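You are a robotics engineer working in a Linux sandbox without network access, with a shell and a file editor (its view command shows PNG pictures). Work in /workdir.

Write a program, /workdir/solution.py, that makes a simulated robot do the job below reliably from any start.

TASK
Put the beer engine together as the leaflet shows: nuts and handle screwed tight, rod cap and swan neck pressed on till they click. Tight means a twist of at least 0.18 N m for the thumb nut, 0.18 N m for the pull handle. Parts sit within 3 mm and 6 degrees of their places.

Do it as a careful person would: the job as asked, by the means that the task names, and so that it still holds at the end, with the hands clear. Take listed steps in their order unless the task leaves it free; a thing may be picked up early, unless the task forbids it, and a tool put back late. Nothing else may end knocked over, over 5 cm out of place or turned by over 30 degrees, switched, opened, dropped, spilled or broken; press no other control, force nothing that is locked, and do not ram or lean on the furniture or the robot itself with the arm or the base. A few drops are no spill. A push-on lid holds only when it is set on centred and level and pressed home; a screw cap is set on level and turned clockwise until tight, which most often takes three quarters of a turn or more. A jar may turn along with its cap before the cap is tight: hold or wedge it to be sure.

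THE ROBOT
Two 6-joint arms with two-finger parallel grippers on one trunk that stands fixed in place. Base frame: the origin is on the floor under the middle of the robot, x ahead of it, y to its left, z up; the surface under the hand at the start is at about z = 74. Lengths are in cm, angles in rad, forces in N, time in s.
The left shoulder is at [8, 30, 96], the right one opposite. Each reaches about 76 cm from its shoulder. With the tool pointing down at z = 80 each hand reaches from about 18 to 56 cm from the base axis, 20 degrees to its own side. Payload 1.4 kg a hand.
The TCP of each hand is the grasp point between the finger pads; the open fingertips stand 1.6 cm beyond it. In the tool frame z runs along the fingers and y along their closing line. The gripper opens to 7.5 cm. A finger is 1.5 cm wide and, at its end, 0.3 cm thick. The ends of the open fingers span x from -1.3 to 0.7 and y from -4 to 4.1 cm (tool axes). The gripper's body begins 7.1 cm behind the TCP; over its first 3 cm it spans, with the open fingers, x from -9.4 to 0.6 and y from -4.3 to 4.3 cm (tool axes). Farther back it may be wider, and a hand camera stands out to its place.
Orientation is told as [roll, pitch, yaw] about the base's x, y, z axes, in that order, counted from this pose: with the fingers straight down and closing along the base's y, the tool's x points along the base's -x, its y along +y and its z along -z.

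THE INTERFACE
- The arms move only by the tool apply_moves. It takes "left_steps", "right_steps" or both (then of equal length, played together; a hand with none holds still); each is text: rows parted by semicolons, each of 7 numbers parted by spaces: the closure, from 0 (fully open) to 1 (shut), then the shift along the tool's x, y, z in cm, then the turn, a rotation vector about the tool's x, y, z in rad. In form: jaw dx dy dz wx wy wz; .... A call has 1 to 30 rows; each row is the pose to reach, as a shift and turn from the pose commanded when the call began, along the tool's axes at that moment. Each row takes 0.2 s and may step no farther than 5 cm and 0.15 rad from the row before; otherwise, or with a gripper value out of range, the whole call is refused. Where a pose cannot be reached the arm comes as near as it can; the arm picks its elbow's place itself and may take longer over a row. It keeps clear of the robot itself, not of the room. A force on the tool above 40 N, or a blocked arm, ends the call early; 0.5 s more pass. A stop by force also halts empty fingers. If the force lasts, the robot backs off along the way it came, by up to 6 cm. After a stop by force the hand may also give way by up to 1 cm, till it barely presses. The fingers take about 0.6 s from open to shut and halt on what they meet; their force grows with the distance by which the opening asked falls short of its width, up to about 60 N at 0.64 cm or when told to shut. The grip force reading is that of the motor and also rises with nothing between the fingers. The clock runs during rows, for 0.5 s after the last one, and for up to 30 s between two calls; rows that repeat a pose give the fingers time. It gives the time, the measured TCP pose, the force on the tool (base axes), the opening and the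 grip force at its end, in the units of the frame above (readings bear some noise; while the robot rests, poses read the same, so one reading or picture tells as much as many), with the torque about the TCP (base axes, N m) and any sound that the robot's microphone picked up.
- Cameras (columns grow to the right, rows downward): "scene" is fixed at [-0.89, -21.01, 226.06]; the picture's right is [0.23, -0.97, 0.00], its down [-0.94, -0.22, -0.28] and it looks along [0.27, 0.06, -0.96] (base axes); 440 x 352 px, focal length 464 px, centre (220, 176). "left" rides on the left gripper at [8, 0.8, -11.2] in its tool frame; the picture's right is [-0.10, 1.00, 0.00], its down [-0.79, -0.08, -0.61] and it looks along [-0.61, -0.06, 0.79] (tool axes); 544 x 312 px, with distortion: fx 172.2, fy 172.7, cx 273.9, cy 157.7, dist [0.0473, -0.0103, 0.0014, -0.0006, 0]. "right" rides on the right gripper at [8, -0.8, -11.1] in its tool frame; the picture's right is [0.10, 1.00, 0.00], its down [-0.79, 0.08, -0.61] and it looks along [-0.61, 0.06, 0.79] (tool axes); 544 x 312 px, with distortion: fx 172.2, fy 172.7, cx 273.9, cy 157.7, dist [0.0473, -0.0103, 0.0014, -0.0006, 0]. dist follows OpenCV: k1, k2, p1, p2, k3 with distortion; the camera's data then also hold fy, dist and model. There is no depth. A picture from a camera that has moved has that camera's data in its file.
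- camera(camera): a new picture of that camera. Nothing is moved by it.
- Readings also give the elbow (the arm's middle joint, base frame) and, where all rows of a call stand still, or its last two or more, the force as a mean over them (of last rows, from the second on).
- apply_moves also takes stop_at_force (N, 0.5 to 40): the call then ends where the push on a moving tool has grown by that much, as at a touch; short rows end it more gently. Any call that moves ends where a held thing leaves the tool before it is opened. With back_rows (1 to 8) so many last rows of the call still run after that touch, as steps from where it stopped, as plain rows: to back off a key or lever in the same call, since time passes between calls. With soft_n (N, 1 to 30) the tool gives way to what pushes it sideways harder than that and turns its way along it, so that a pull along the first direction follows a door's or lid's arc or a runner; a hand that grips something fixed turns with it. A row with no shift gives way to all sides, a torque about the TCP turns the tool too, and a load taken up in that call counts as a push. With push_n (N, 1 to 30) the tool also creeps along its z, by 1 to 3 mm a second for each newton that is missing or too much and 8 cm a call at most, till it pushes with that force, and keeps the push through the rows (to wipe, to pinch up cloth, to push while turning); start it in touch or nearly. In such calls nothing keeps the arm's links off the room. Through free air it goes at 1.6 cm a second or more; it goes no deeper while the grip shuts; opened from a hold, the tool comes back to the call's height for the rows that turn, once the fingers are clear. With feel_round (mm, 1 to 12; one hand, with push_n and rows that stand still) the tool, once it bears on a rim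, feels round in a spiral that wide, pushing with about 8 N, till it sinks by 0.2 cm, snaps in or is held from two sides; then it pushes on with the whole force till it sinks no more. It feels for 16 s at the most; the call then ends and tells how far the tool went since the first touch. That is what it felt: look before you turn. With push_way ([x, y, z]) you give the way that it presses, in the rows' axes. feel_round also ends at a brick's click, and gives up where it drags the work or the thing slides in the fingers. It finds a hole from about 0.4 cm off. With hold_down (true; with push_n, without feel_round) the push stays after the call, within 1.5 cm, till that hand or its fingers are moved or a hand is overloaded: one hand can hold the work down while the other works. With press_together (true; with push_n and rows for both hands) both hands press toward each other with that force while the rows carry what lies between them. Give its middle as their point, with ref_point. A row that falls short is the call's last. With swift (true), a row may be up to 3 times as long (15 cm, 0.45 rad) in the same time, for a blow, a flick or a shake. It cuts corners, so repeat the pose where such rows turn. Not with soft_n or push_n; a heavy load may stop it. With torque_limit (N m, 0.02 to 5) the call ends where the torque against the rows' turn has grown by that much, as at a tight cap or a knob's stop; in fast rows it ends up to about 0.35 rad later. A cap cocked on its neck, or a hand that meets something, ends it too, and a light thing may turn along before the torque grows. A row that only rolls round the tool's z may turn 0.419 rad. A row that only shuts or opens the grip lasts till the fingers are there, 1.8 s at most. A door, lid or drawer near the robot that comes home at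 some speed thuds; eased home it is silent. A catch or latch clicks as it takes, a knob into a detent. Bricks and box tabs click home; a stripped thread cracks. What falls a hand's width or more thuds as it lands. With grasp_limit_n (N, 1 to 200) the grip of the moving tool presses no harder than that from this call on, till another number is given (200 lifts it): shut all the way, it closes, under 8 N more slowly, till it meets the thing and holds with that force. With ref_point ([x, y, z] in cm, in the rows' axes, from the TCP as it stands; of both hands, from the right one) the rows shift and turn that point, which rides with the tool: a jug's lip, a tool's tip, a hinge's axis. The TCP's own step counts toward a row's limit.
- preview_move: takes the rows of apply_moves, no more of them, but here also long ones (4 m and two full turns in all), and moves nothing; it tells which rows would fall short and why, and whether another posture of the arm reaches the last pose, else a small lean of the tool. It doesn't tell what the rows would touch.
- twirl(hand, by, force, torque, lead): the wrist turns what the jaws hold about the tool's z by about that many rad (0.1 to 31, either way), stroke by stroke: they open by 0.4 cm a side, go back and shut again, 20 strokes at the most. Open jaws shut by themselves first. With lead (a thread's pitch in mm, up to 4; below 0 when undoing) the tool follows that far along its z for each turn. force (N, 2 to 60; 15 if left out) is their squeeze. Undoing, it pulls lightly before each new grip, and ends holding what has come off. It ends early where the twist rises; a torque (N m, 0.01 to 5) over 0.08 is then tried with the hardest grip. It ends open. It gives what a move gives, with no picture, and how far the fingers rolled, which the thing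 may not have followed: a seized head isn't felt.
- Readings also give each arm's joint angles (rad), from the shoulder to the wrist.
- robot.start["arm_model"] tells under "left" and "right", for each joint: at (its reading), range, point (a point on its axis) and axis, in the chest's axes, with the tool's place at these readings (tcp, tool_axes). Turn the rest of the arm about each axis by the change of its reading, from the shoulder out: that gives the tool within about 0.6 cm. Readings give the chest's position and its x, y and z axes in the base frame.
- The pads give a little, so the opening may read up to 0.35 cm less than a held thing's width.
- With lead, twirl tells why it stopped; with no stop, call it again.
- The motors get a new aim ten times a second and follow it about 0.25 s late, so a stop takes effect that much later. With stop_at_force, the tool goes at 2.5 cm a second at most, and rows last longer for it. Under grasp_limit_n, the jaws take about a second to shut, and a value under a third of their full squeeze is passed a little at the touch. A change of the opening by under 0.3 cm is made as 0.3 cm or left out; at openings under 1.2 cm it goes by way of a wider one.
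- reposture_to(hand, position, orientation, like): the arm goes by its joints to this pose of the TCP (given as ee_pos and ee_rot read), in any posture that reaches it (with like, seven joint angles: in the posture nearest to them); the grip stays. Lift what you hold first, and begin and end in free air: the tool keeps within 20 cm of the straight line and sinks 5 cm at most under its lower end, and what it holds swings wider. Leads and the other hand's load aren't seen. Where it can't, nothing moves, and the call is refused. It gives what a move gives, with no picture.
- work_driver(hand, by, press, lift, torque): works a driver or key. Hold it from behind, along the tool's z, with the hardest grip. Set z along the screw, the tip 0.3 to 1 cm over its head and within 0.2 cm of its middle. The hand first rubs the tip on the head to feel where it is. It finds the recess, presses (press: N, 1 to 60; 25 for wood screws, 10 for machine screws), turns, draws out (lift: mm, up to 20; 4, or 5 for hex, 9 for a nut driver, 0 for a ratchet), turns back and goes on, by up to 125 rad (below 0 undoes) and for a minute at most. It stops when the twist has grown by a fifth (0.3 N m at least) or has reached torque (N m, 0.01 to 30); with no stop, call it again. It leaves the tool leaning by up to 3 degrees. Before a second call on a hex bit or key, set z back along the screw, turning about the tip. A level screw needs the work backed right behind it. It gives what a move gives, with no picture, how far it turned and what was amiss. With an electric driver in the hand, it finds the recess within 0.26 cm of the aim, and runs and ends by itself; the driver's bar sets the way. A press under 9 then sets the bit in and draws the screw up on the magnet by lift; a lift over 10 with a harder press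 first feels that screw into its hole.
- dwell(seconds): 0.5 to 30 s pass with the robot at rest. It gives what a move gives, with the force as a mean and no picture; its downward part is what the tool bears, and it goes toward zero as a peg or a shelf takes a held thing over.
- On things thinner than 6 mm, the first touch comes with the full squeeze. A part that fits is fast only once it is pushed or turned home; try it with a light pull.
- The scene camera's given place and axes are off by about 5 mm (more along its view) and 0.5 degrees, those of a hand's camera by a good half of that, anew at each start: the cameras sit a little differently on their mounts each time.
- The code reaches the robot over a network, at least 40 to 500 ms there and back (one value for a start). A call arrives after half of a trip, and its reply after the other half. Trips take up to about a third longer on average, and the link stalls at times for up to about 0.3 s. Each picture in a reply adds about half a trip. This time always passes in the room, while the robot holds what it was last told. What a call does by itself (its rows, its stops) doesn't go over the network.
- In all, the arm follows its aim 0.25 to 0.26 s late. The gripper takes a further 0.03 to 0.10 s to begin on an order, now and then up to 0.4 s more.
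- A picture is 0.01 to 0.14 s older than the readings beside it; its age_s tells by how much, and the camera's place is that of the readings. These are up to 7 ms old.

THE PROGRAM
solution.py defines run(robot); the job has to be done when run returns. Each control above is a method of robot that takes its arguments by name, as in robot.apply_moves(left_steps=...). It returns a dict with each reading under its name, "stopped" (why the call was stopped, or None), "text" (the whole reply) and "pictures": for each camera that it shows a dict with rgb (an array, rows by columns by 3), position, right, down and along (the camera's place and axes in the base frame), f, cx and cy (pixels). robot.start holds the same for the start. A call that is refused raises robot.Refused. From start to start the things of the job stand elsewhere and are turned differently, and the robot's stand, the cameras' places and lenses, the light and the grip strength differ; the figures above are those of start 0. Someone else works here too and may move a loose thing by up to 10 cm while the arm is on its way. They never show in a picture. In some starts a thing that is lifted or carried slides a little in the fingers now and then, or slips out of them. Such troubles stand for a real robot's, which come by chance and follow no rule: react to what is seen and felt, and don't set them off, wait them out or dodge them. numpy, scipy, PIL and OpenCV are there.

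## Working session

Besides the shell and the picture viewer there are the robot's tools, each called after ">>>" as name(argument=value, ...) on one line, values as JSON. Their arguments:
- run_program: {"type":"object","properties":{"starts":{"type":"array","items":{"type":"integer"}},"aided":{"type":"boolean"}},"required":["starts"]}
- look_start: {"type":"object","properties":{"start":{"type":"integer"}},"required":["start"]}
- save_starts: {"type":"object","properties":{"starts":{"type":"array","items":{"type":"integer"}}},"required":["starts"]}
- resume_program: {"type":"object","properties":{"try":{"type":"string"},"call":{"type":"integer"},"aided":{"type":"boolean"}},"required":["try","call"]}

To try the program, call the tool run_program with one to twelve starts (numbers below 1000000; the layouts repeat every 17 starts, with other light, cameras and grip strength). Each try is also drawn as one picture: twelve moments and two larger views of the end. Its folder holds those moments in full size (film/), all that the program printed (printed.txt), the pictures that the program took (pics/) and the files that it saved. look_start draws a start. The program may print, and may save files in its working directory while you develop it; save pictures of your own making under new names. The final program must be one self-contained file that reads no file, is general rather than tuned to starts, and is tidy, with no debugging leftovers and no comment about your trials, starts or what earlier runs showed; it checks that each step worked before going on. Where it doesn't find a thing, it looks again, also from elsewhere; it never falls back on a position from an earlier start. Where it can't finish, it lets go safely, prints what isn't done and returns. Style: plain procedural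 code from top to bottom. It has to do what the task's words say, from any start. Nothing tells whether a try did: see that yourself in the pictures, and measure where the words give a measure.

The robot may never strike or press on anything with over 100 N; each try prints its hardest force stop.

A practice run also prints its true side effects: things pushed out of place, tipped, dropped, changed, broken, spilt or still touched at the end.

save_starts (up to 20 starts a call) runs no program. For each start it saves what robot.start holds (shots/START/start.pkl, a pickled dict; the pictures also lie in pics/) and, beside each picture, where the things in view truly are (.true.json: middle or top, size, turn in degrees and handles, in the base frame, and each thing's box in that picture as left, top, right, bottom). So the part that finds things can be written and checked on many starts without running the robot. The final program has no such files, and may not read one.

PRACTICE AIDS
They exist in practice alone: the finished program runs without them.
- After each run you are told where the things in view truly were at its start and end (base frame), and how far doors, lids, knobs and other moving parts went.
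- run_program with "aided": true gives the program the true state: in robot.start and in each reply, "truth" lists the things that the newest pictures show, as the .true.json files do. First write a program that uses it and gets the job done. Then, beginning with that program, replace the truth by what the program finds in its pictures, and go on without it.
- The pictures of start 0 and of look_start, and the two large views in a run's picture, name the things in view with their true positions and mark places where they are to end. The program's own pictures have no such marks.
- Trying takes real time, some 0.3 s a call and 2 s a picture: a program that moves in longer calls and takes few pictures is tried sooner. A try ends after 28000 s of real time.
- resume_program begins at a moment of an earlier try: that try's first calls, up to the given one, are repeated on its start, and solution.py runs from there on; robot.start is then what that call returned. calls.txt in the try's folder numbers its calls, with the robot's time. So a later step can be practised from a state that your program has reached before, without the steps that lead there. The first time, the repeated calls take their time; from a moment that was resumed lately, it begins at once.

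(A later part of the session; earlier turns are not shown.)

```bash
cd /workdir && cat src/00_head.py src/60_robot.py src/70_plan.py
```

```text
"""Assembles the beer engine of the leaflet with two arms and their hand cameras.

Lengths are in cm, poses are 4 x 4 matrices, and "the engine frame" has its origin on the
table under the boss, x toward the post and y away from the name plate.
"""
from types import SimpleNamespace

import cv2
import numpy as np
from scipy.sparse.csgraph import dijkstra
from scipy.spatial.transform import Rotation

TABLE = 74.0
DEG = np.pi / 180
EX, EY, EZ = np.eye(3)


# ---------------------------------------------------------------- poses

def turn(vector):
    """Rotation matrices of one or many rotation vectors."""
    return Rotation.from_rotvec(vector).as_matrix()


def pose(place=(0, 0, 0), axes=np.eye(3)):
    """One or many poses from places and rotation matrices."""
    place, axes = np.asarray(place, float), np.asarray(axes, float)
    out = np.zeros(np.broadcast_shapes(place.shape[:-1], axes.shape[:-2]) + (4, 4))
    out[..., :3, :3], out[..., :3, 3], out[..., 3, 3] = axes, place, 1
    return out


def shift(x=0.0, y=0.0, z=0.0):
    return pose((x, y, z))


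def spin(axis, angle):
    """One or many poses that only turn about an axis through the origin."""
    return pose(axes=turn(np.multiply.outer(angle, axis)))


def inverse(T):
    axes = np.swapaxes(T[..., :3, :3], -1, -2)
    return pose(-(axes @ T[..., :3, 3:])[..., 0], axes)


def carry(T, points):
    """Points (n x 3) taken through one or many poses."""
    return np.asarray(points) @ np.swapaxes(T[..., :3, :3], -1, -2) + T[..., None, :3, 3]


def twist(step):
    """The pose of a shift and a rotation vector, given as six numbers."""
    step = np.asarray(step, float)
    return pose(step[..., :3], turn(step[..., 3:]))


def untwist(T):
    return np.concatenate([T[..., :3, 3], Rotation.from_matrix(T[..., :3, :3]).as_rotvec()], -1)


def between(A, B, share):
    """Poses on the straight way from A to B."""
    return A @ twist(np.multiply.outer(share, untwist(inverse(A) @ B)))


def unit(v):
    return v / (np.linalg.norm(v, axis=-1, keepdims=True) + 1e-12)


def length(v):
    return np.linalg.norm(v, axis=-1)


def upright_to(direction):
    """The shortest rotation that takes z to the direction."""
    axis = np.cross(EZ, unit(direction))
    angle = np.arctan2(length(axis), unit(direction)[2])
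    return turn(angle * (unit(axis) if length(axis) > 1e-9 else EX))


def heading(T):
    return np.arctan2(T[1, 0], T[0, 0])


def wrap(angle):
    return (angle + np.pi) % (2 * np.pi) - np.pi


# ---------------------------------------------------------------- the robot

STIFFNESS = np.array([350, 330, 300, 12, 12, 12])
world = SimpleNamespace()


class Trouble(Exception):
    """A step did not go as planned."""


def new_arm(side, start):
    """An arm's record. Its true joints are the read ones plus offsets, and its true base is the stand."""
    read = read_pose(start, side)
    told = inverse(read) @ prepare(start["pictures"][side]).T
    return SimpleNamespace(side=side, read=read, home=read, aim=read, lag=np.zeros(6), jaw=0.0, width=OPEN, load=None,
                           synced=9, bearing=0, way_back=None, told=told, mount=told, offsets=np.zeros(6),
                           base=np.eye(4), stand=np.eye(4), balls=hand_balls(told))


def read_pose(reply, side):
    return pose(reply[side + "_ee_pos"], Rotation.from_euler("xyz", reply[side + "_ee_rot"]).as_matrix() @ DOWN)


def other(arm):
    return world.arms[arm.side == "left"]


def angles(arm, T):
    """The true joint angles that put the tool at true poses."""
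    return joints(arm.side, inverse(arm.stand) @ T)


def tool_at(arm, q):
    return arm.stand @ links(arm.side, q)[-1]


def now(arm):
    """The true pose of the tool."""
    return tool_at(arm, joints(arm.side, arm.read) + arm.offsets)


def slack(arm, q):
    """How far true joint angles are from the ends of their ranges; negative out of reach."""
    q = q - arm.offsets
    return np.nan_to_num(np.minimum(q - LOWEST, HIGHEST - q).min(-1), nan=-1)


def miss(A, B):
    """The shift and turn, in base axes, that take the pose A to B."""
    return np.r_[B[:3, 3] - A[:3, 3], Rotation.from_matrix(B[:3, :3] @ A[:3, :3].T).as_rotvec()]


def call(name, **arguments):
    try:
        reply = getattr(world.robot, name)(**arguments)
    except world.robot.Refused as refusal:
        raise Trouble(f"the robot refused: {refusal}")
    for arm in world.arms:
        if arm.side + "_ee_pos" in reply:
            arm.read, arm.width = read_pose(reply, arm.side), reply[arm.side + "_width"]
            arm.force, arm.torque = np.array(reply[arm.side + "_force"]), np.array(reply[arm.side + "_torque"])
    return reply


def play_rows(arm, aims, jaws=None, **options):
    """Runs the commanded pose through the aims, and the jaws through their closures if given; gives the last reply."""
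    chain = np.concatenate([arm.aim[None], aims])
    steps = untwist(inverse(chain[:-1]) @ chain[1:])
    counts = np.maximum(length(steps[:, :3]) / 4.9, length(steps[:, 3:]) / 0.147).astype(int) + 1
    aims = np.concatenate([between(A, B, np.arange(1, n + 1) / n) for A, B, n in zip(chain, chain[1:], counts)])
    jaws = np.repeat(np.broadcast_to(arm.jaw if jaws is None else jaws, len(counts)), counts)
    for batch in np.array_split(np.arange(len(aims)), (len(aims) + 29) // 30):
        rows = np.column_stack([jaws[batch], untwist(inverse(arm.aim) @ aims[batch])])
        text = "; ".join(" ".join(f"{v:.5f}" for v in row) for row in rows)
        reply = call("apply_moves", **{arm.side + "_steps": text}, **options)
        arm.aim, arm.jaw = aims[batch[-1]], jaws[batch[-1]]
        if reply["stopped"] or "out of reach" in reply["text"]:
            arm.aim, arm.lag, arm.synced = arm.read, np.zeros(6), 0
            if reply["stopped"] and not ("torque_limit" in options and "torque" in reply["stopped"]):
                raise Trouble(f"the {arm.side} arm {reply['stopped']}")
            break
    return reply


def wind_up(arm, q, force):
    """How far the soft joints must be told beyond their angles to give a force at the tool."""
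    frames = links(arm.side, q)
    axes = np.stack([frame[:, :3, :3] @ axis for frame, axis in zip(frames, JOINT_AXES)], 1)
    levers = (frames[-1][:, None, :3, 3] - np.stack([frame[:, :3, 3] for frame in frames[:-1]], 1)) / 100
    return np.sum(axes * np.cross(levers, np.reshape(force, (-1, 1, 3))), -1) / STIFFNESS


def softness(arm, way):
    """How far the joints let the tool fall short for each newton that it pushes along the way."""
    q = angles(arm, now(arm))[None]
    return (tool_at(arm, q + wind_up(arm, q, way)) - tool_at(arm, q))[0, :3, 3] @ way


def send(arm, poses, force=(0, 0, 0), **options):
    """Runs the tool through true poses, a row for each, bearing on what it touches with the force."""
    q = angles(arm, np.reshape(poses, (-1, 4, 4))) - arm.offsets
    if np.isnan(q).any():
        raise Trouble(f"the {arm.side} arm cannot reach")
    q += wind_up(arm, q, force)
    arm.bearing = length(np.reshape(force, (-1, 3))[-1])
    aims = links(arm.side, q)[-1]
    return play_rows(arm, pose(aims[:, :3, 3] + arm.lag[:3], turn(arm.lag[3:]) @ aims[:, :3, :3]), **options)


def resync(arm):
    """With the tool at rest in free air, learns anew where the robot was told to go after a stop."""
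    if arm.synced < 4:
        arm.synced += 1
        arm.aim = between(arm.aim, arm.read, 1 / arm.synced)


def straight(A, B, step):
    """Poses on the straight way from A to B, at most the step apart."""
    way = miss(A, B)
    n = int(max(length(way[:3]), 15 * length(way[3:])) / step) + 1
    return between(A, B, np.arange(1, n + 1) / n)


def glide(arm, T, step=1.5, **options):
    return send(arm, straight(now(arm), T, step), **options)


def learn_lag(arm, T, gain):
    """Notes by how much the tool came to rest off the pose, to make up for it in the moves that follow."""
    most = np.repeat([1.2, 0.04], 3)
    arm.lag = np.clip(arm.lag + gain * miss(now(arm), T), -most, most)


def settle(arm, T, within=0.06, rounds=2):
    """Takes up the joints' friction and sag until the readings put the tool at the pose."""
    for _ in range(rounds):
        error = miss(now(arm), T)
        if length(error[:3]) < within and length(error[3:]) < within / 8:
            break
        learn_lag(arm, T, 0.7)
        send(arm, T)


def set_jaws(arm, width, **options):
    arm.jaw = float(np.clip(1 - width / OPEN, 0, 1))
    return play_rows(arm, arm.aim[None], **options)


def arm_body(arm, T=None):
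    """The solids of a hand and of its arm, with the tool at T or where it stands."""
    T = now(arm) if T is None else T
    limbs = [s for c, r in zip(*limb_balls(arm, angles(arm, T))) for s in disc(r, -0.8 * r, 0.8 * r, BLACK, pose(c))]
    return [(shape([], unseen=hand_solids(arm.width, arm.mount)), T), (shape([], unseen=limbs), np.eye(4))]


def look(arm, picture=None):
    """A new picture of the hand's camera, at its calibrated place."""
    view = prepare(picture or call("camera", camera=arm.side)["pictures"][arm.side])
    arm.read = view.read = view.T @ inverse(arm.told)
    view.arm, view.tool = arm, now(arm)
    view.T = view.tool @ arm.mount
    view.hands = arm_body(arm)[:1] + arm_body(other(arm))
    return view


# ---------------------------------------------------------------- planning moves

ROOM = shape([], unseen=box(-40, 160, -160, 160, TABLE - 40, TABLE, WOOD) + box(-30, 17.2, -46, 46, TABLE, 90.5, BLACK)
             + box(-30, 9.2, -17.2, 17.2, 88, 140, BLACK))


def scenery(*without):
    """The (shape, pose) pairs of everything on the table but the given things and what the hands hold."""
    skipped = [id(thing) for thing in without + tuple(arm.load for arm in world.arms)]
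    return [(BASE, world.engine)] + [(thing.shape, thing.T) for thing in world.things if id(thing) not in skipped]


def keep_out(arm, T=None):
    """The room round an arm that the robot does not let the other arm enter."""
    body = gather(arm_body(arm, T))
    body.size += 2.2
    return [(body, np.eye(4))]


def obstacles(*without, arm=None):
    """What a move has to keep clear of; with an arm given, the other arm counts too."""
    return gather([(ROOM, np.eye(4))] + scenery(*without) + (keep_out(other(arm)) if arm else []))


def part_balls(body):
    """Balls, as x, y, z and radius, that cover a part."""
    thin = body.flanks[body.flanks[:, 6] < 1]
    rims = np.vstack([outline(body, eye)[0] for eye in 1e3 * np.eye(3)[:2]])
    rims = rims[np.unique(np.round(rims / 0.9), axis=0, return_index=True)[1]]
    return np.vstack([np.column_stack([rims, np.full(len(rims), 0.1)]), thin[::3][:, [0, 1, 2, 6]]])


def clearance(arm, q, width, body, load=None, most=2.5):
    """How far the arm stays from the solids at each set of true joint angles."""
    tool = tool_at(arm, q)
    least = gaps(body, carry(tool, jaw_balls(arm, width)), arm.balls[:, 3], most)
    least = np.minimum(least, gaps(body, *limb_balls(arm, q), most))
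    if load:
        balls = part_balls(load.shape)
        least = np.minimum(least, gaps(body, carry(tool @ load.in_hand, balls[:, :3]), balls[:, 3], most))
    return least


def ease(arm, T, width, body, wanted=0.6):
    """From 0 to 1, how well the tool can stand at each of the poses."""
    q = angles(arm, T)
    free = slack(arm, q)
    good, out = np.flatnonzero(free > 0.02), np.zeros(len(T))
    if len(good):
        gap = clearance(arm, q[good], np.broadcast_to(width, len(T))[good], body, most=wanted)
        out[good] = np.sqrt(np.minimum(free[good] / 0.25, 1) * np.clip((gap - 0.08) / (wanted - 0.08), 0, 1))
    return out


def pace(A, B):
    """The way between poses, with turns counted as the distance that the hand's body goes."""
    way = untwist(inverse(A) @ B)
    return np.maximum(length(way[..., :3]), 25 * length(way[..., 3:]))


def way_points(arm, start, goal):
    """Joint angles of the start, the goal, and poses that a way between them might pass."""
    poses = [start, goal]
    for end in (start, goal):
        inward = unit((arm.home[:3, 3] - (20, 0, 0) - end[:3, 3]) * (1, 1, 0))
        poses += [pose(up * EZ + back * inward) @ end for up in (0, 4, 9, 16, 24) for back in (0, 6, 14) if up + back]
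        poses += [end @ shift(z=-back) for back in (3, 7, 13)]
    chance = np.random.default_rng(1)
    for middle in between(start, goal, chance.uniform(0, 1, 40)):
        place = middle[:3, 3] + chance.uniform((-18, -12, 2), (2, 12, 28))
        poses.append(pose(place, turn(chance.normal(0, 0.2, 3)) @ middle[:3, :3]))
    return angles(arm, np.array(poses + [arm.home]))


def route(arm, goal, width, caution=0.2):
    """Tool poses, one for each row, along a way to the goal that keeps clear; None if there is none.

    The gap that is kept grows by the caution for each centimetre away from the start and the goal.
    """
    body, q = obstacles(arm=arm), way_points(arm, now(arm), goal)
    if slack(arm, q[1]) < 0 or clearance(arm, q[1:2], width, gather(keep_out(other(arm))))[0] < 1:
        return None
    q = np.vstack([q[:2], q[2:][slack(arm, q[2:]) > 0.03]])
    gap = clearance(arm, q, width, body, arm.load)
    ends = tool_at(arm, q[:2])

    def needed(T):
        away = [np.maximum(pace(T, end) - 3, 0) for end in ends]
        return np.min([np.minimum(min(gap[k], 1) - 0.15 + caution * away[k], 2) for k in (0, 1)], 0)

    q = q[gap >= needed(tool_at(arm, q))]
    poses = tool_at(arm, q)
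    far = pace(np.repeat(poses, len(q), 0), np.tile(poses, (len(q), 1, 1))).reshape(len(q), -1)
    cost, legs = far + 6, {}
    while True:
        total, before = dijkstra(cost, indices=1, return_predecessors=True)
        if np.isinf(total[0]):
            return route(arm, goal, width, 0.06) if caution > 0.1 else None
        chain = [0]
        while chain[-1] != 1:
            chain.append(before[chain[-1]])
        for i, j in zip(chain, chain[1:]):
            if (i, j) not in legs:
                passed = np.linspace(q[i], q[j], int(far[i, j] / 0.9) + 3)
                legs[i, j] = tool_at(arm, passed), clearance(arm, passed, width, body, arm.load)
                if np.any(legs[i, j][1] < needed(legs[i, j][0])):
                    cost[i, j] = cost[j, i] = np.inf
                    break
        else:
            return np.concatenate([paced(*legs[leg], arm.load) for leg in zip(chain, chain[1:])])


def paced(poses, gap, loaded):
    """Picks rows from closely spaced poses, the shorter the nearer they come to things."""
    step = np.clip(1.2 + 1.3 * gap[1:], 1.2, 3.2 if loaded else 4.4)
    time = np.r_[0, np.cumsum(pace(poses[:-1], poses[1:]) / step + 1e-6)]
    n = int(time[-1]) + 1
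    return poses[np.unique(np.searchsorted(time, np.arange(1, n + 1) / n * time[-1] - 1e-9))]


def follow(arm, rows):
    """Runs along a route; tells whether the tool got to its end."""
    arm.lag = np.zeros(6)
    send(arm, rows)
    resync(arm)
    return pace(now(arm), rows[-1]) < 3


def travel(arm, goal, width=None):
    """Takes the tool to a pose by a way that keeps clear, and sets the opening of an empty hand."""
    for _ in range(3):
        rows = route(arm, goal, arm.width if width is None else max(width, arm.width))
        if rows is not None:
            arm.jaw = arm.jaw if width is None else 1 - width / OPEN
            if follow(arm, rows):
                return
        park(other(arm))
    raise Trouble(f"no clear way for the {arm.side} arm")


def park(arm):
    """Takes an arm out of the way, high at its own side; tells whether it is there."""
    goal = pose((24, 38 * SIDE[arm.side], 106), turn(0.4 * SIDE[arm.side] * EZ) @ turn(-0.3 * EY) @ DOWN)
    if pace(now(arm), goal) < 3:
        return True
    rows = route(arm, goal, arm.width)
    return rows is not None and follow(arm, rows)


# ---------------------------------------------------------------- planning grips

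def narrow(score, check):
    """Lowers each positive score to what the check gives for its index."""
    alive = np.flatnonzero(score > 0)
    if len(alive):
        score[alive] = np.minimum(score[alive], check(alive))
    return score


def stands(arm, part, places, G, widths, rise, wider, thin=1, sweep=1):
    """For each place of the part and each grip, how well the hand can hold it there and bring it there.

    Rise is the shift by which the part leaves its place, the jaws open by wider to let go, and the sweep
    counts the spins through which the hand should be free to turn it clockwise. Gives the scores, the tool
    poses, and the shifts by which the open hand backs off, each for the best spin of the part.
    """
    spins = part.kind.spins[::thin] if len(part.kind.spins) > 2 else part.kind.spins
    grid = (len(places), len(G), len(spins))
    tools = (places[:, None, None] @ spins @ G[:, None]).reshape(-1, 4, 4)
    place, grip, _ = np.unravel_index(np.arange(len(tools)), grid)
    shut, wide, around = widths[grip], np.minimum(widths[grip] + wider, OPEN), obstacles(part)
    corners = [(0, 0, 1.4), (-9, 4, -7), (-9, -4, -7), arm.mount[:3, 3], (0, 0, -16)]
    score = 1.0 * (carry(tools, corners)[..., 2].min(1) > TABLE)
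    narrow(score, lambda i: ease(arm, tools[i], wide[i], around))
    score = np.minimum.accumulate([np.roll(score.reshape(grid), k, 2) for k in range(sweep)]).mean(0).ravel()
    for share in np.linspace(1, 0, int(length(rise) / 1.5) + 1, endpoint=False):
        narrow(score, lambda i: ease(arm, pose(share * rise) @ tools[i], shut[i], around))

    def backing(i, way):
        backed = pose(way[i]) @ tools[i]
        local = carry(inverse(places[place[i]]) @ backed, jaw_balls(arm, wide[i]))
        return ease(arm, backed, wide[i], around) * (gaps(part.shape, local, arm.balls[:, 3], 0.2) > 0.12)

    backs = np.stack([-3.5 * tools[:, :3, 2], 3.5 * unit(EZ - 0.4 * tools[:, :3, 2])])
    ways = np.stack([score, 0.95 * score])
    for scores, back in zip(ways, backs):
        for share in (1, 0.25, 0.6):
            narrow(scores, lambda i: backing(i, share * back))
    roomy = ways.max(0) * (1 + 0.05 * np.clip(slack(arm, angles(arm, tools)), 0, 1))
    best = roomy.reshape(grid).argmax(2) + grid[2] * np.arange(grid[0] * grid[1]).reshape(grid[:2])
    return roomy[best], tools[best], backs[ways.argmax(0)[best], best]


def seat_stands(arm, part, step, G, widths):
    """Like stands, for each way in which the part may lean as it comes to its seat."""
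    seats = world.engine @ step.seat @ step.leans
    score, tools, backs = stands(arm, part, seats, G, widths, (step.entries[0] + 1.5) * way_out(step), step.wider,
                                 sweep=step.sweep)
    return score * (1 - np.arccos(step.leans[:, 2:3, 2]) / (25 * DEG)), tools, backs


def way_out(step):
    return (world.engine @ step.seat)[:3, 2]


def free_spots(part):
    """Places on the table, left, middle and right, with the most room for putting a part down."""
    body, spots = gather(scenery(part)), []
    for y in (24, 0, -24):
        grid = np.array([(x, y + dy, TABLE + 1.5) for x in range(31, 50, 2) for dy in range(-12, 13, 2)])
        room = gaps(body, grid[:, None], 0, 12) - length(part.kind.span[:2]) / 2
        best = np.argmax(np.minimum(room, 5) - 0.08 * length(grid[:, :2] - (39, y)))
        if room[best] > 1:
            spots.append((*grid[best, :2], TABLE))
    return spots


def table_places(part):
    """The poses in which a part may be put down, and how steady each is."""
    kind, places, steady = part.kind, [], []
    for spot in free_spots(part):
        for number, rest in enumerate(kind.rests):
            upright = len(kind.spins) > 2 and abs(rest[2, 2]) > 0.99
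            for yaw in ROUND[::72 if upright else 4]:
                places.append(pose(spot) @ yaw @ pose(-(rest @ pose(kind.middle))[:3, 3] * (1, 1, 0)) @ rest)
                steady.append(0.5 if number else 1)
    if not places:
        raise Trouble(f"no room to put the {part.name} down")
    return np.array(places), np.array(steady)[:, None]


def plan_move(part, step):
    """The next move of a part toward its seat: straight there, or to a spot where it can be gripped anew."""
    lift, options, values = (part.sunk + 2.5) * EZ, [], {}
    for arm in world.arms:
        G, widths, worth = grips(part.kind, arm)
        for failed in part.failures:
            worth = worth * (1 - 0.6 * (failed.arm is arm) * np.exp(-(pace(G, failed.G) / 6) ** 2))
        take = [column[0] for column in stands(arm, part, part.T[None], G, widths, lift, 1.4)]
        score, tools, backs = seat_stands(arm, part, step, G, widths)
        values[arm.side] = take, (score * worth).max(0), worth
        score = score * worth * take[0]
        best = np.unravel_index(score.argmax(), score.shape)
        options.append((score[best], arm, best[1], tools[best], backs[best], True))
    ideal = max(seated.max() for _, seated, _ in values.values())
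    if max(option[0] for option in options) < 0.35 * ideal:
        options += detours(part, values)
    score, arm, grip, tool, back, final = max(options, key=lambda option: option[0])
    if score <= 0:
        raise Trouble(f"no grip brings the {part.name} to its place")
    take, (G, widths, _) = values[arm.side][0], grips(part.kind, arm)
    return SimpleNamespace(arm=arm, grip=grip, width=widths[grip], take=take[1][grip], approach=take[2][grip], lift=lift,
                           place=tool @ inverse(G[grip]), G=G[grip], back=back, final=final, score=score)


def detours(part, values):
    """For each arm, the best move to a spot on the table from where one or two more moves reach the seat."""
    (places, steady), tables = table_places(part), []
    for arm in world.arms:
        (take, seated, worth), (G, widths, _) = values[arm.side], grips(part.kind, arm)
        chosen = np.unique([np.argsort(-score)[:90] for score in (take[0] * worth, seated)])
        chosen = np.union1d(chosen, np.random.default_rng(2).permutation(np.flatnonzero(worth > 0.5))[:60])
        score, tools, backs = stands(arm, part, places, G[chosen], widths[chosen], 2.5 * EZ, 1.2, 3)
        tables.append((arm, chosen, score * steady, tools, backs))
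    onward = np.max([(score * values[arm.side][1][chosen]).max(1) for arm, chosen, score, _, _ in tables], 0)
    further = [(score * (score * onward[:, None]).max(0) * values[arm.side][2][chosen]).max(1)
               for arm, chosen, score, _, _ in tables]
    onward, options = np.maximum(onward, 0.4 * np.max(further, 0)), []
    for arm, chosen, score, tools, backs in tables:
        take, _, worth = values[arm.side]
        total = 0.5 * score * onward[:, None] * np.sqrt(take[0] * worth)[chosen]
        best = np.unravel_index(total.argmax(), total.shape)
        options.append((total[best], arm, chosen[best[1]], tools[best], backs[best], False))
    return options


# ---------------------------------------------------------------- planning looks

def viewpoints(arm, focus, ranges, heights, body, rolls=(0,)):
    """Tool poses that keep clear and show the focus beside the fingers, and the camera's places in them."""
    around, up, far, aside, below, roll = (a.ravel() for a in np.meshgrid(
        np.arange(-120, 121, 12) * DEG, np.array(heights) * DEG, ranges, np.array([-40, -20, 0, 20, 40]) * DEG,
        np.array([12, 28]) * DEG, np.array(rolls) * DEG))
    eyes = focus - far[:, None] * np.stack([np.cos(around) * np.cos(up), np.sin(around) * np.cos(up), -np.sin(up)], 1)
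    tools = spin(EZ, around + aside) @ spin(EY, up - below - 53 * DEG) @ pose(axes=DOWN) @ spin(EZ, roll)
    tools[:, :3, 3] = eyes - tools[:, :3, :3] @ arm.mount[:3, 3]
    u, v, depth = carry(inverse(tools @ arm.mount), [focus])[:, 0].T
    q = angles(arm, tools)
    good = np.flatnonzero((np.abs(u) < 1.05 * depth) & (v > -0.65 * depth) & (v < -0.1 * depth) & (slack(arm, q) > 0.08))
    good = good[clearance(arm, q[good], OPEN, body, most=2.5) >= 2.4] if len(good) else good
    return tools[good], eyes[good]


def cover(view, *without):
    """The solids that may hide things in a view."""
    loads = [(arm.load.shape, now(arm) @ arm.load.in_hand) for arm in world.arms
             if arm.load and not any(arm.load is thing for thing in without)]
    body = gather(view.hands + loads + scenery(*without)[any(thing is BASE for thing in without):])
    return subset(body, body.colour != GLASS)


def landmark(view, *without):
    """The base and the parts that sit firm on it, as the solids that may hide them in a view and as one shape."""
    parts = [thing for thing in world.things if thing.placed and thing.name in FIRM and not any(thing is w for w in without)]
    return cover(view, BASE, *parts), merge([(BASE, np.eye(4))] + [(p.shape, inverse(world.engine) @ p.T) for p in parts])


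def post_watcher(arm, part, places, worker_poses):
    """Takes an arm to where its camera sees the foot of a part, at each of its places, from the working hand's side."""
    worker = other(arm)
    working = [solid for tool in worker_poses for solid in keep_out(worker, tool)] + [(part.shape, T) for T in places]
    foot = part.shape.edges[:, :3][part.shape.edges[:, 2] < part.shape.edges[:, 2].min() + 2.6]
    points = carry(places, foot[::len(foot) // 40 + 1])
    focus = points.mean((0, 1))
    tools, eyes = viewpoints(arm, focus, (15, 19, 24, 30, 38), (8, 20, 33, 48),
                             gather([(obstacles(part), np.eye(4))] + working))
    eyes, index = np.unique(eyes.round(3), axis=0, return_inverse=True)
    worth = (0.1 + length(np.cross(unit(focus - eyes), unit(focus - (worker_poses[0] @ worker.mount)[:3, 3]))) ** 2)
    for spots, tool in zip(points, worker_poses):
        hiding = gather(scenery(part) + arm_body(worker, tool))
        hiding = subset(hiding, hiding.colour != GLASS)
        worth *= np.array([0.1 + np.mean(first_hits(hiding, eye, spots).min(0) > 0.97) for eye in eyes]) ** 2
    worth = (worth / length(focus - eyes))[index.ravel()] * (1 - 0.002 * np.minimum(pace(tools, now(arm)), 100))
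    u, v, depth = np.moveaxis(carry(inverse(tools @ arm.mount), points.reshape(-1, 3)), -1, 0)
    worth *= np.mean((np.abs(u) < 1.4 * depth) & (v > -0.8 * depth) & (v < 0.05 * depth), 1) ** 2
    for best in np.argsort(-worth)[:30:6]:
        rows = route(arm, tools[best], OPEN)
        if rows is not None:
            arm.jaw = 0.0
            if follow(arm, rows):
                return
    raise Trouble(f"no view of the {part.name} from the side")
```

```bash
cd /workdir && cat src/30_vision.py src/40_models.py src/75_calibrate.py
```

```text
# ---------------------------------------------------------------- pictures

def prepare(picture):
    """A picture with its lens, its told pose and its colour gradients."""
    rgb = cv2.GaussianBlur(picture["rgb"].astype("f4"), (0, 0), 0.7)
    tone = 16 * np.sqrt(rgb + 8)
    gx = cv2.Scharr(tone, -1, 1, 0, scale=1 / 32)
    gy = cv2.Scharr(tone, -1, 0, 1, scale=1 / 32)
    xx, xy, yy = (gx * gx).sum(2), (gx * gy).sum(2), (gy * gy).sum(2)
    grain = float(np.percentile(xx + yy, 35))
    slant = np.dstack([xx - yy, 2 * xy]) / (xx + yy + 8 * grain + 3)[..., None]
    axes = Rotation.from_matrix(np.stack([picture[k] for k in ("right", "down", "along")], 1)).as_matrix()
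    return SimpleNamespace(
        rgb=rgb, gx=gx, gy=gy, grain=grain, slant=slant, size=np.array(rgb.shape[1::-1]),
        T=pose(picture["position"], axes), focal=np.array([picture["f"], picture.get("fy", picture["f"])]),
        centre=np.array([picture["cx"], picture["cy"]]) - 0.5, dist=np.array(picture.get("dist", np.zeros(5))))


def lens(view, local):
    """Pixels of points given in the camera's frame; points out of sight land far outside."""
    z = np.maximum(local[..., 2], 1e-3)
    x, y = local[..., 0] / z, local[..., 1] / z
    r = x * x + y * y
    k1, k2, p1, p2, k3 = view.dist
    gain = 1 + r * (k1 + r * (k2 + r * k3))
    bent = np.stack([x * gain + 2 * p1 * x * y + p2 * (r + 2 * x * x),
                     y * gain + p1 * (r + 2 * y * y) + 2 * p2 * x * y], -1)
    return np.where((r < 3.6)[..., None], bent * view.focal + view.centre, -999)


def project(view, points):
    return lens(view, (points - view.T[:3, 3]) @ view.T[:3, :3])


def inside(view, pixels, border=2):
    return np.all((pixels >= border) & (pixels <= view.size - 1 - border), -1)


def sample(image, pixels):
    """Image values at pixels given as rows x columns x 2."""
    return cv2.remap(image, pixels.astype("f4"), None, cv2.INTER_LINEAR)


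def seen_edges(view, body, T, cover=None):
    """The edge points of a shape that this view shows: index, place, pixel and normal in the picture."""
    eye = view.T[:3, 3]
    points, tangents, real = outline(body, carry(inverse(T), [eye])[0])
    points, tangents = carry(T, points), tangents @ T[:3, :3].T
    pixels = project(view, points)
    run = project(view, points + 0.02 * tangents) - pixels
    depth = length(points - eye)
    keep = np.flatnonzero(real & inside(view, pixels, 3) & (length(run) * depth > 0.006 * view.focal[0]))
    if len(keep):
        hits = first_hits(gather([(body, T)]), eye, points[keep], -0.02).min(0)
        if cover is not None:
            hits = np.minimum(hits, first_hits(cover, eye, points[keep], 0.1).min(0) + 0.25 / depth[keep])
        keep = keep[hits > 1 - 0.03 / depth[keep]]
    return keep, points[keep], pixels[keep], unit(run[keep]) @ np.array([[0, 1], [-1, 0]])


def find_edges(view, pixels, normals, reach):
    """Looks along each normal for the picture's edge; gives its offset in pixels and a weight."""
    offsets = np.arange(-np.ceil(2 * reach) - 1, np.ceil(2 * reach) + 2) / 2
    tangents = normals @ np.array([[0, 1], [-1, 0]])
    spots = pixels[:, None] + offsets[:, None] * normals[:, None]
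    gx, gy = (sum(sample(g, spots + s * tangents[:, None]) for s in (-1, 0, 1)) / 3 for g in (view.gx, view.gy))
    across = np.sum((gx * normals[:, :1, None] + gy * normals[:, 1:, None]) ** 2, 2)
    along = np.sum((gx * tangents[:, :1, None] + gy * tangents[:, 1:, None]) ** 2, 2)
    power = np.sqrt(across)
    left, middle, right = power[:, :-2], power[:, 1:-1], power[:, 2:]
    clear = (np.maximum(across - 3 * along, 0) / (across + 5 * view.grain + 3))[:, 1:-1]
    merit = clear * ((middle >= left) & (middle > right)) * middle ** 0.3 * np.exp(-(offsets[1:-1] / reach) ** 2)
    pick = np.arange(len(pixels)), merit.argmax(1)
    curve = np.minimum(left - 2 * middle + right, -1e-6)[pick]
    found = offsets[1:-1][pick[1]] + np.clip(0.25 * (left - right)[pick] / curve, -0.25, 0.25)
    return found, clear[pick] * (merit[pick] > 0)


def pixel_slopes(view, points, pixels, frame):
    """How the pixels move with a shift and turn of the points in the frame's axes (n x 2 x 6)."""
    axes = frame[:3, :3].T
    moves = np.concatenate([np.broadcast_to(axes[:, None], (3,) + points.shape),
                            np.cross(axes[:, None], points - frame[:3, 3])])
    return np.moveaxis(project(view, points + 1e-4 * moves) - pixels, 0, -1) / 1e-4


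def agreement(view, pixels, normals, blur=0.0):
    """How well the picture's edges run across the normals at these pixels, from -1 to 1 each."""
    field = cv2.GaussianBlur(view.slant, (0, 0), blur) if blur else view.slant
    doubled = np.stack([normals[..., 0] ** 2 - normals[..., 1] ** 2, 2 * normals[..., 0] * normals[..., 1]], -1)
    return np.sum(sample(field, pixels) * doubled, -1)


def moved(T, frame, step):
    """A pose after a shift and turn that are given in the frame."""
    return frame @ twist(step) @ inverse(frame) @ T


def refine(pairs, frame, start, reaches):
    """Moves shapes onto the edges of pictures by robust least squares.

    Each pair is a view, the solids that may hide things in it, a shape, its pose and its play. The
    unknowns x have a standard normal prior, and move the shape against that view by play @ x in the frame.
    """
    x = np.array(start, float)
    for reach in reaches:
        rows = [np.zeros((0, len(x) + 3))]
        for number, (view, cover, body, T, play) in enumerate(pairs):
            _, points, pixels, normals = seen_edges(view, body, moved(T, frame, play @ x), cover)
            if len(points):
                slope = pixel_slopes(view, points, pixels, frame @ pose((play @ x)[:3]))
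                rows.append(np.column_stack([np.einsum("ni,nij->nj", normals, slope) @ play,
                                             *find_edges(view, pixels, normals, reach), [number] * len(points)]))
        rows = np.vstack(rows)
        A, (offsets, clear, owner), step = rows[:, :-3], rows[:, -3:].T, 0 * x
        for scale in (0.7 * reach, 0.45 * reach, 0.3 * reach):
            weights = 0.6 * clear / (1 + ((offsets - A @ step) / scale) ** 2) ** 2 / max(1, reach / 2) ** 2
            known = A.T @ (A * weights[:, None]) + np.eye(len(x))
            step = np.linalg.solve(known, A.T @ (weights * offsets) - x)
        x += step
    support = np.bincount(owner.astype(int), clear * np.exp(-((offsets - A @ step) / 0.9) ** 2), len(pairs))
    counts = np.bincount(owner.astype(int), minlength=len(pairs))
    return SimpleNamespace(x=x, doubt=np.linalg.inv(known), counts=counts, scores=support / (counts + 8),
                           count=counts.sum(), score=support.sum() / (counts.sum() + 8))


def ray_play(view, body, T, frame):
    """A shift along the sight line that stands for the doubt about how large a shape looks."""
    way = carry(T, [body.edges[:, :3].mean(0)])[0] - view.T[:3, 3]
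    return np.r_[0.07 * way @ frame[:3, :3] / np.ptp(body.edges[:, :3], axis=0).max(), 0, 0, 0]


def fit(sights, body, T, frame, play, tries=3, loose=False):
    """Searches the prior's range for the pose that suits the (view, cover) pairs best and refines it.

    A loose fit does not trust the shape's apparent size. The result holds the play that is left.
    """
    play = np.diag(play)[:, np.array(play) > 0] if np.ndim(play) == 1 else play
    n, seen = play.shape[1], []
    for view, cover in sights:
        _, points, pixels, normals = seen_edges(view, body, T, cover)
        thin = slice(None, None, len(points) // 250 + 1)
        if len(points):
            seen.append((view, points[thin], normals[thin],
                         pixel_slopes(view, points[thin], pixels[thin], frame) @ play))
    starts = [np.zeros(n)]
    sway = max([np.median(length(np.einsum("ni,nij->nj", normals, slope))) for _, _, normals, slope in seen] + [0])
    if sway > 0.8 and tries > 1:
        chance = np.random.default_rng(0)
        crowd = chance.normal(0, 1.2, (900, n))
        for blur, scatter in ((min(sway / 4, 3), 0.4), (min(sway / 8, 2), 0.2), (0.7, 0)):
            moves = moved(np.eye(4), frame, crowd @ play.T)
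            merit = np.hstack([agreement(view, project(view, carry(moves, points)), normals, blur)
                               for view, points, normals, _ in seen]).mean(1)
            best = crowd[np.argsort(-merit * np.exp(-0.01 * np.sum(crowd ** 2, 1)))[:60]]
            crowd = np.vstack([best, np.repeat(best, 12, 0) + chance.normal(0, scatter, (720, n))])
        for x in best:
            apart = [np.sqrt(np.mean((seen[0][3] @ (x - other)) ** 2)) for other in starts[1:]]
            if len(starts) < tries and min(apart + [9]) > 1.5:
                starts.append(x)
    pairs = [(view, cover, body, T, np.hstack([play, np.outer(ray_play(view, body, T, frame), loose * own)]))
             for (view, cover), own in zip(sights, np.eye(len(sights)))]
    found = max((refine(pairs, frame, np.r_[x, np.zeros(len(sights))], (4, 2.5, 1.6)) for x in starts),
                key=lambda f: f.score * np.exp(-0.01 * f.x @ f.x))
    found = refine(pairs, frame, found.x, (1.6, 1.4))
    found.T, found.play = moved(T, frame, play @ found.x[:n]), play @ np.linalg.cholesky(found.doubt[:n, :n])
    return found


# ---------------------------------------------------------------- the things of the job

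WHITE, RED, BLUE, GREEN, BRASS, BLACK, STEEL, GLASS, WOOD, MAROON = range(10)
SIDEWAYS = spin(EX, 90 * DEG)
ROUND = spin(EZ, np.arange(72) * 5 * DEG)
POST, STUD, OUTLET, TRAY = 8.55, 4.33, -4.57, -11.35


def loop(corners):
    return [line(a, b) for a, b in zip(corners, corners[1:] + corners[:1])]


def base_shape():
    post = shift(POST)
    solids = (box(-17.45, 12.48, -5.91, 5.91, 0, 2.07, MAROON) + disc(2.25, 2.07, 3.52, STEEL, bore=0.6)
              + box(-2.51, 2.51, -2.27, 2.27, 2.07, 2.93, BRASS, post)
              + box(-2.15, 2.15, -1.87, 1.87, 2.93, 13.4, BLACK, post)
              + box(-19.77, -17.45, -1.09, 1.09, 0, 0.2, BRASS) + box(12.48, 14.8, -1.09, 1.09, 0, 0.2, BRASS))
    marks = loop([(0, -5.96, 0.29), (6.5, -5.96, 0.29), (6.5, -5.96, 1.57), (0, -5.96, 1.57)])
    for side in (-1, 1):
        solids += disc(0.3, 2.07, 12.65, STEEL, shift(y=side * STUD))
        solids += box(-1.98, 1.98, side * 1.29, side * 1.98, 13.4, 15.91, BRASS, post)
        marks += [circle(0.49, shift(POST, side * y, 14.74) @ SIDEWAYS) for y in (1.29, 1.98)]
        for end in (-1, 1):
            corner = shift(TRAY + end * 5.15, side * 2.91)
            solids += box(0, end * 0.3, side * 0.3, -side * 1.37, 2.07, 2.69, BRASS, corner)
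            solids += box(0, -end * 1.37, 0, side * 0.3, 2.07, 2.69, BRASS, corner)
    return shape(solids, marks)


def head_shape():
    solids = (box(-2.79, 2.79, -5.5, 5.5, 0.4, 1.5, BLACK) + box(-3.7, -2.79, -1.08, 1.08, 0.4, 1.5, BLACK)
              + disc(2.25, 0, 0.4, BLACK, rims=(1, 0)) + disc(1.19, 0.42, 2.58, BRASS, shift(OUTLET), bore=0.6))
    holes = [circle(0.76, shift(z=1.5))] + [circle(0.36, shift(0, side * STUD, 1.5)) for side in (-1, 1)]
    return shape(solids, holes)


def rocker_shape():
    solids = (box(-2.15, 2.15, -1.2, 1.2, 0, 2.35, STEEL) + box(-9.75, -2.15, -0.98, 0.98, 0, 0.88, STEEL)
              + box(-0.73, 0.73, -0.73, 0.73, 2.35, 3.49, STEEL) + disc(0.27, 3.49, 5.13, STEEL))
    holes = [circle(0.46, shift(0, side * 1.2, 1.33) @ SIDEWAYS) for side in (-1, 1)]
    return shape(solids, holes + [circle(0.39, shift(-POST, 0, 0.88))])


def neck_shape():
    bow = [(3.26 * np.cos(a) - 3.26, 0, 12.82 + 3.26 * np.sin(a)) for a in np.linspace(0, np.pi, 11)]
    return shape(disc(0.87, 1.57, 3.42, STEEL) + pipe([(0, 0, 3.42)] + bow + [(-6.52, 0, 9.5)], 0.44, STEEL)
                 + disc(0.76, 8.12, 9.5, WHITE, shift(-6.52)) + disc(0.51, 0, 1.57, STEEL))


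def clip_shape():
    rims = [circle(r, shift(0, y, 4.45) @ SIDEWAYS, 1.14) for r, y in ((3.46, -2.85), (3.46, -3.19), (3.2, -3.22))]
    square = loop([(-0.81, -0.81, 1.13), (0.81, -0.81, 1.13), (0.81, 0.81, 1.13), (-0.81, 0.81, 1.13)])
    oval = [s for z, r in ((3.75, 3.2), (4.45, 3.43), (5.15, 3.2))
            for y0, y1, colour in ((2.85, 3.1, BRASS), (3.1, 3.19, GREEN))
            for s in disc(r, y0, y1, colour, shift(z=z) @ SIDEWAYS)]
    return shape(disc(1.5, 0, 1.13, BRASS) + box(-1, 1, -3.19, -1.1, 0, 1.13, BRASS), rims + square, oval)


def handle_shape():
    grip = [(1.16, 3.8), (1.1, 5.2), (1.18, 6.7), (1.48, 9.7), (1.63, 11.2), (1.81, 12.7), (1.73, 14.2), (1.43, 16.3)]
    knob = [(1.46, 16.7), (0.65, 17.5), (0.89, 18.1), (0.74, 18.65), (0.3, 18.95)]
    return shape(disc(1.49, 0, 1.95, BRASS) + disc(1.49, 1.95, 2.5, BRASS, top=1.18, rims=(0, 1))
                 + disc(1.18, 2.5, 3.8, BRASS, top=1.37, rims=(0, 1)) + lathe(grip, BLACK)
                 + disc(1.46, 16.3, 16.7, BRASS) + lathe(knob, BRASS))


def board_shape():
    rails = [s for x in (-8.2, -5) for s in box(x - 0.3, x + 0.3, -3.4, 3.4, 2, 2.78, WOOD)]
    return shape(box(-11, 11, -6, 6, 0, 2, WOOD) + rails + box(0, 3, 0.7, 1.5, 2, 2.37, WOOD))


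def tipped(*angles):
    """The directions that point up in a round part that is tipped by these degrees."""
    return [np.array([np.sin(a * DEG), 0, np.cos(a * DEG)]) for a in angles]


def on_axis(*heights):
    return [(0, 0, z) for z in heights]


def model(body, sites, ups, spins=ROUND, squeeze=40):
    """A kind of part.

    Sites are the places to grip it: closing line, width, worth and points. Ups are the directions
    that may point up when it lies on the table. Spins are the turns that leave it looking the same.
    """
    rests = pose(axes=[upright_to(up).T for up in ups])
    sides = outline(body, np.array([0, 1e3, 0]))[0]
    rests[:, 2, 3] = -carry(rests, sides)[..., 2].min(1)
    return SimpleNamespace(shape=body, sites=sites, rests=rests, spins=spins, squeeze=squeeze, grips={},
                           middle=(sides.min(0) + sides.max(0)) / 2, span=np.ptp(sides, axis=0))


KINDS = {
    "sealing ring": model(
        shape(disc(2.9, 0, 0.5, RED, bore=2.37)),
        [(EY, 0.53, 1, [(0, y, z) for y in (-2.635, 2.635) for z in (0.55, 0.7, 0.85)])], tipped(0), squeeze=15),
    "inlet poppet": model(
        shape(disc(0.57, 0, 1.17, WHITE) + disc(1.4, 1.17, 1.52, WHITE) + disc(0.64, 1.52, 2.65, WHITE)),
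        [(EY, 1.28, 1, on_axis(2.3, 2.55, 2.8)), (EY, 2.8, 0.4, on_axis(1.3, 1.6, 2)), (EY, 1.12, 0.8, on_axis(0, 0.4))],
        tipped(0, 54, 124, 180), squeeze=25),
    "pump cylinder": model(
        shape(disc(2.72, 0, 7.5, GLASS, bore=2.33)),
        [(EY, 5.44, 1, on_axis(1, 2.5, 4, 5, 6, 6.8))], tipped(0, 90), squeeze=25),
    "piston": model(
        shape(disc(2.25, 0, 1.77, WHITE) + disc(2.25, 1.77, 2.15, BLACK) + disc(2.25, 2.15, 2.5, WHITE)
              + disc(0.48, 2.5, 9.69, STEEL) + disc(0.33, 9.69, 12, STEEL)),
        [(EY, 0.96, 1, on_axis(4.5, 6, 7.5, 8.5)), (EY, 0.66, 0.7, on_axis(11.2))], tipped(0, 101)),
    "cylinder head": model(
        head_shape(),
        [(EX, 5.58, 1, [(0, y, z) for y in (-4.2, -3.2, -2.4, 2.4, 3.2, 4.2) for z in (0.5, 0.9, 1.3)]),
         (EZ, 1.1, 0.6, [(x, y, 0.95) for x in (-2, 0, 2) for y in (-4.5, -3.3, 3.3, 4.5)])],
        [EZ, unit(np.array([-0.15, 0, -1])), -EX, EY, -EY], ROUND[:1], 55),
    "thumb nut": model(
        shape(disc(0.78, 0, 0.47, BRASS) + disc(1.3, 0.47, 1.58, BRASS, bore=0.28)),
        [(EY, 2.6, 1, on_axis(0.3, 0.7, 1.0, 1.3, 1.6))], tipped(0, 90, 180)),
    "gland bush": model(
        shape(disc(0.7, 0, 0.98, BLUE, bore=0.52) + disc(1.2, 0.98, 2.19, BLUE, bore=0.52)),
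        [(EY, 2.4, 1, on_axis(0.8, 1.2, 1.6, 2.0))], tipped(0, 90, 180)),
    "rocker arm": model(
        rocker_shape(),
        [(EX, 1.46, 0.8, on_axis(3.0, 3.5, 3.8)), (EX, 4.3, 1, on_axis(1.6, 2.0, 2.4)),
         (EY, 2.4, 1, on_axis(1.2, 1.8)), (EY, 1.96, 0.7, [(-3.8, 0, z) for z in (0.4, 1.0)]),
         (EZ, 0.88, 0.6, [(-3.8, y, 0.44) for y in (-0.3, 0.3)])],
        [EZ, EY, -EY], ROUND[:1], 55),
    "rod cap": model(
        shape(disc(0.92, 0, 1.45, RED) + disc(0.92, 1.45, 1.8, RED, top=0.36, rims=(0, 0))),
        [(EY, 1.84, 1, on_axis(0.4, 0.8, 1.1, 1.4))], tipped(0, 90, 160), squeeze=55),
    "pivot pin": model(
        shape(disc(0.39, 0, 4.35, STEEL) + disc(0.83, 4.35, 6.16, BRASS)),
        [(EY, 1.64, 1, on_axis(5.0, 5.4, 5.8)), (EY, 0.78, 0.4, on_axis(2.6))], tipped(90, 84, 180)),
    "drip catcher": model(
        shape(box(-5, 5, -2.8, 2.8, 0, 1.95, STEEL)),
        [(EY, 5.6, 1, [(x, 0, z) for x in (-3.5, -2, 0, 2, 3.5) for z in (1.3, 1.9)]),
         (EZ, 1.95, 0.6, [(x, y, 0.97) for x in (-3, 0, 3) for y in (-2, 2)])],
        [EZ, EY, -EY], ROUND[::36], 30),
    "swan neck": model(
        neck_shape(), [(axis, 0.88, 1, on_axis(6, 8.5, 11)) for axis in ROUND[:36:3, :3, 0]], [EY, -EY], ROUND[:1], 55),
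    "pump clip": model(
        clip_shape(),
        [(EY, 0.34, 1, [(x, -3.02, z) for x, z in ((0, 6.9), (-1.6, 6.3), (1.6, 6.3), (-2.2, 4.7), (2.2, 4.7))]),
         (EX, 6.86, 0.4, [(0, -3.02, 4.45)]), (EX, 3.0, 0.5, on_axis(0.6, 1.2))],
        [EZ, EY, unit(np.array([0, -0.85, -0.5]))], ROUND[:1]),
    "pull handle": model(
        handle_shape(), [(EY, 3.6, 1, on_axis(13.0)), (EY, 2.92, 0.6, on_axis(16.5)), (EY, 2.98, 0.6, on_axis(1.2))],
        tipped(0, 88), squeeze=55),
}
FIRM = ("cylinder head", "thumb nut", "gland bush", "rocker arm", "rod cap", "pivot pin", "pump clip")
BASE = base_shape()
PEG_BOARD = board_shape()
PARTS_BLOCK = shape(box(-10, 10, -7.5, 7.5, 0, 2, WOOD))


# ---------------------------------------------------------------- calibration

ARM_DOUBT = np.r_[np.array([0.8, 0.8, 0.8, 3, 3, 3]) * DEG, 0.3, 0.3, 0.3, 0.05, 0.05, 0.05, 0.004, 0.004, 0.004]
ENGINE_DOUBT = np.array([1.5, 1.5, 0, 0, 0, 2.5 * DEG])
SIGHT_DOUBT = np.array([0.13, 0.13, 0.1, 0.005, 0.005, 0.005])
PROBES = np.vstack([np.zeros(36), 1e-3 * np.eye(36)])


def find_mount(arm, views):
    """Finds how a camera truly sits on its hand from the edges of the fingers."""
    sights = [(SimpleNamespace(**{**vars(view), "T": arm.told}), None) for view in views]
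    found = fit(sights, finger_shape(OPEN), np.eye(4), arm.told, np.repeat([0.3, 0.005], 3), 4)
    arm.mount = arm.seen_mount = inverse(found.T) @ arm.told
    arm.balls = hand_balls(arm.mount)


def arm_errors(arm, x):
    """An arm's joint offsets, base and camera mount for one or many sets of standard normal numbers.

    The readings are close to the truth in the arm's home pose, which ties the base to the offsets.
    """
    own = x[..., 6:21] if arm.side == "left" else x[..., 21:]
    offsets, base, mount = np.split(own * ARM_DOUBT, [6, 9], -1)
    home = links(arm.side, joints(arm.side, arm.home) + offsets)[-1]
    return offsets, pose(base + arm.home[:3, 3] - home[..., :3, 3]), arm.seen_mount @ twist(mount)


def engine_from(arm, read, x):
    """The engine's pose in the frame of a hand's camera, by the calibration numbers x."""
    offsets, base, mount = arm_errors(arm, x)
    tool = base @ links(arm.side, joints(arm.side, read) + offsets)[-1]
    return inverse(tool @ mount) @ world.guess @ twist(x[..., :6] * ENGINE_DOUBT)


def sight_engine(view):
    """Finds the engine in a view and notes where the camera was; gives the camera's true pose or None."""
    guesses = engine_from(view.arm, view.read, world.errors + PROBES)
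    slope = untwist(inverse(guesses[0]) @ guesses[1:]).T / 1e-3
    play = np.linalg.cholesky(slope @ world.doubt @ slope.T + np.diag((1.3 * SIGHT_DOUBT) ** 2))
    T, (hiding, body) = view.T @ guesses[0], landmark(view)
    found = fit([(view, hiding)], body, T, T, play, 5)
    world.sightings.pop(view.read.tobytes(), None)
    if found.score < 0.3 or found.count < 120:
        return None
    world.sightings[view.read.tobytes()] = view.arm, view.read, inverse(found.T) @ view.T
    return world.engine @ inverse(found.T) @ view.T


def calibrate():
    """Fits the engine's pose and the errors of both arms to all sightings of the engine."""
    for _ in range(3 if world.sightings else 0):
        errors = np.stack([untwist(camera @ engine_from(arm, read, world.errors + PROBES)) / SIGHT_DOUBT
                           for arm, read, camera in world.sightings.values()], 1)
        errors /= np.sqrt(1 + np.mean(errors[0] ** 2, 1, keepdims=True) / 4 * (len(world.sightings) > 4))
        errors = errors.reshape(len(PROBES), -1)
        A = (errors[1:] - errors[0]).T / 1e-3
        world.doubt = np.linalg.inv(A.T @ A + np.eye(36))
        world.errors = world.errors - world.doubt @ (A.T @ errors[0] + world.errors)
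    engine = world.guess @ twist(world.errors[:6] * ENGINE_DOUBT)
    for part in world.things:
        if part.placed:
            part.T = engine @ inverse(world.engine) @ part.T
    world.engine = engine
    for arm in world.arms:
        arm.offsets, arm.base, arm.mount = arm_errors(arm, world.errors)
        arm.stand = arm.base


def engine_views(arm, count, ranges, heights):
    """Pictures of the engine with the wrist turned in many ways."""
    tools, eyes = viewpoints(arm, world.engine[:3, 3] + 6 * EZ, ranges, heights, obstacles(arm=arm), (-40, 0, 40))
    q = angles(arm, tools) * (2, 1, 1, 1, 1, 0.7)
    near = 1 / length(eyes - world.engine[:3, 3]) ** 2
    chosen = [np.argmax(near / (1 + length(q - np.median(q, 0))))]
    while len(chosen) < count:
        chosen.append(np.argmax(near * length(q[:, None] - q[chosen]).min(1)))
    views = []
    while chosen:
        travel(arm, tools[chosen.pop(np.argmin(pace(tools[chosen], now(arm))))])
        views.append(look(arm))
    return views
```

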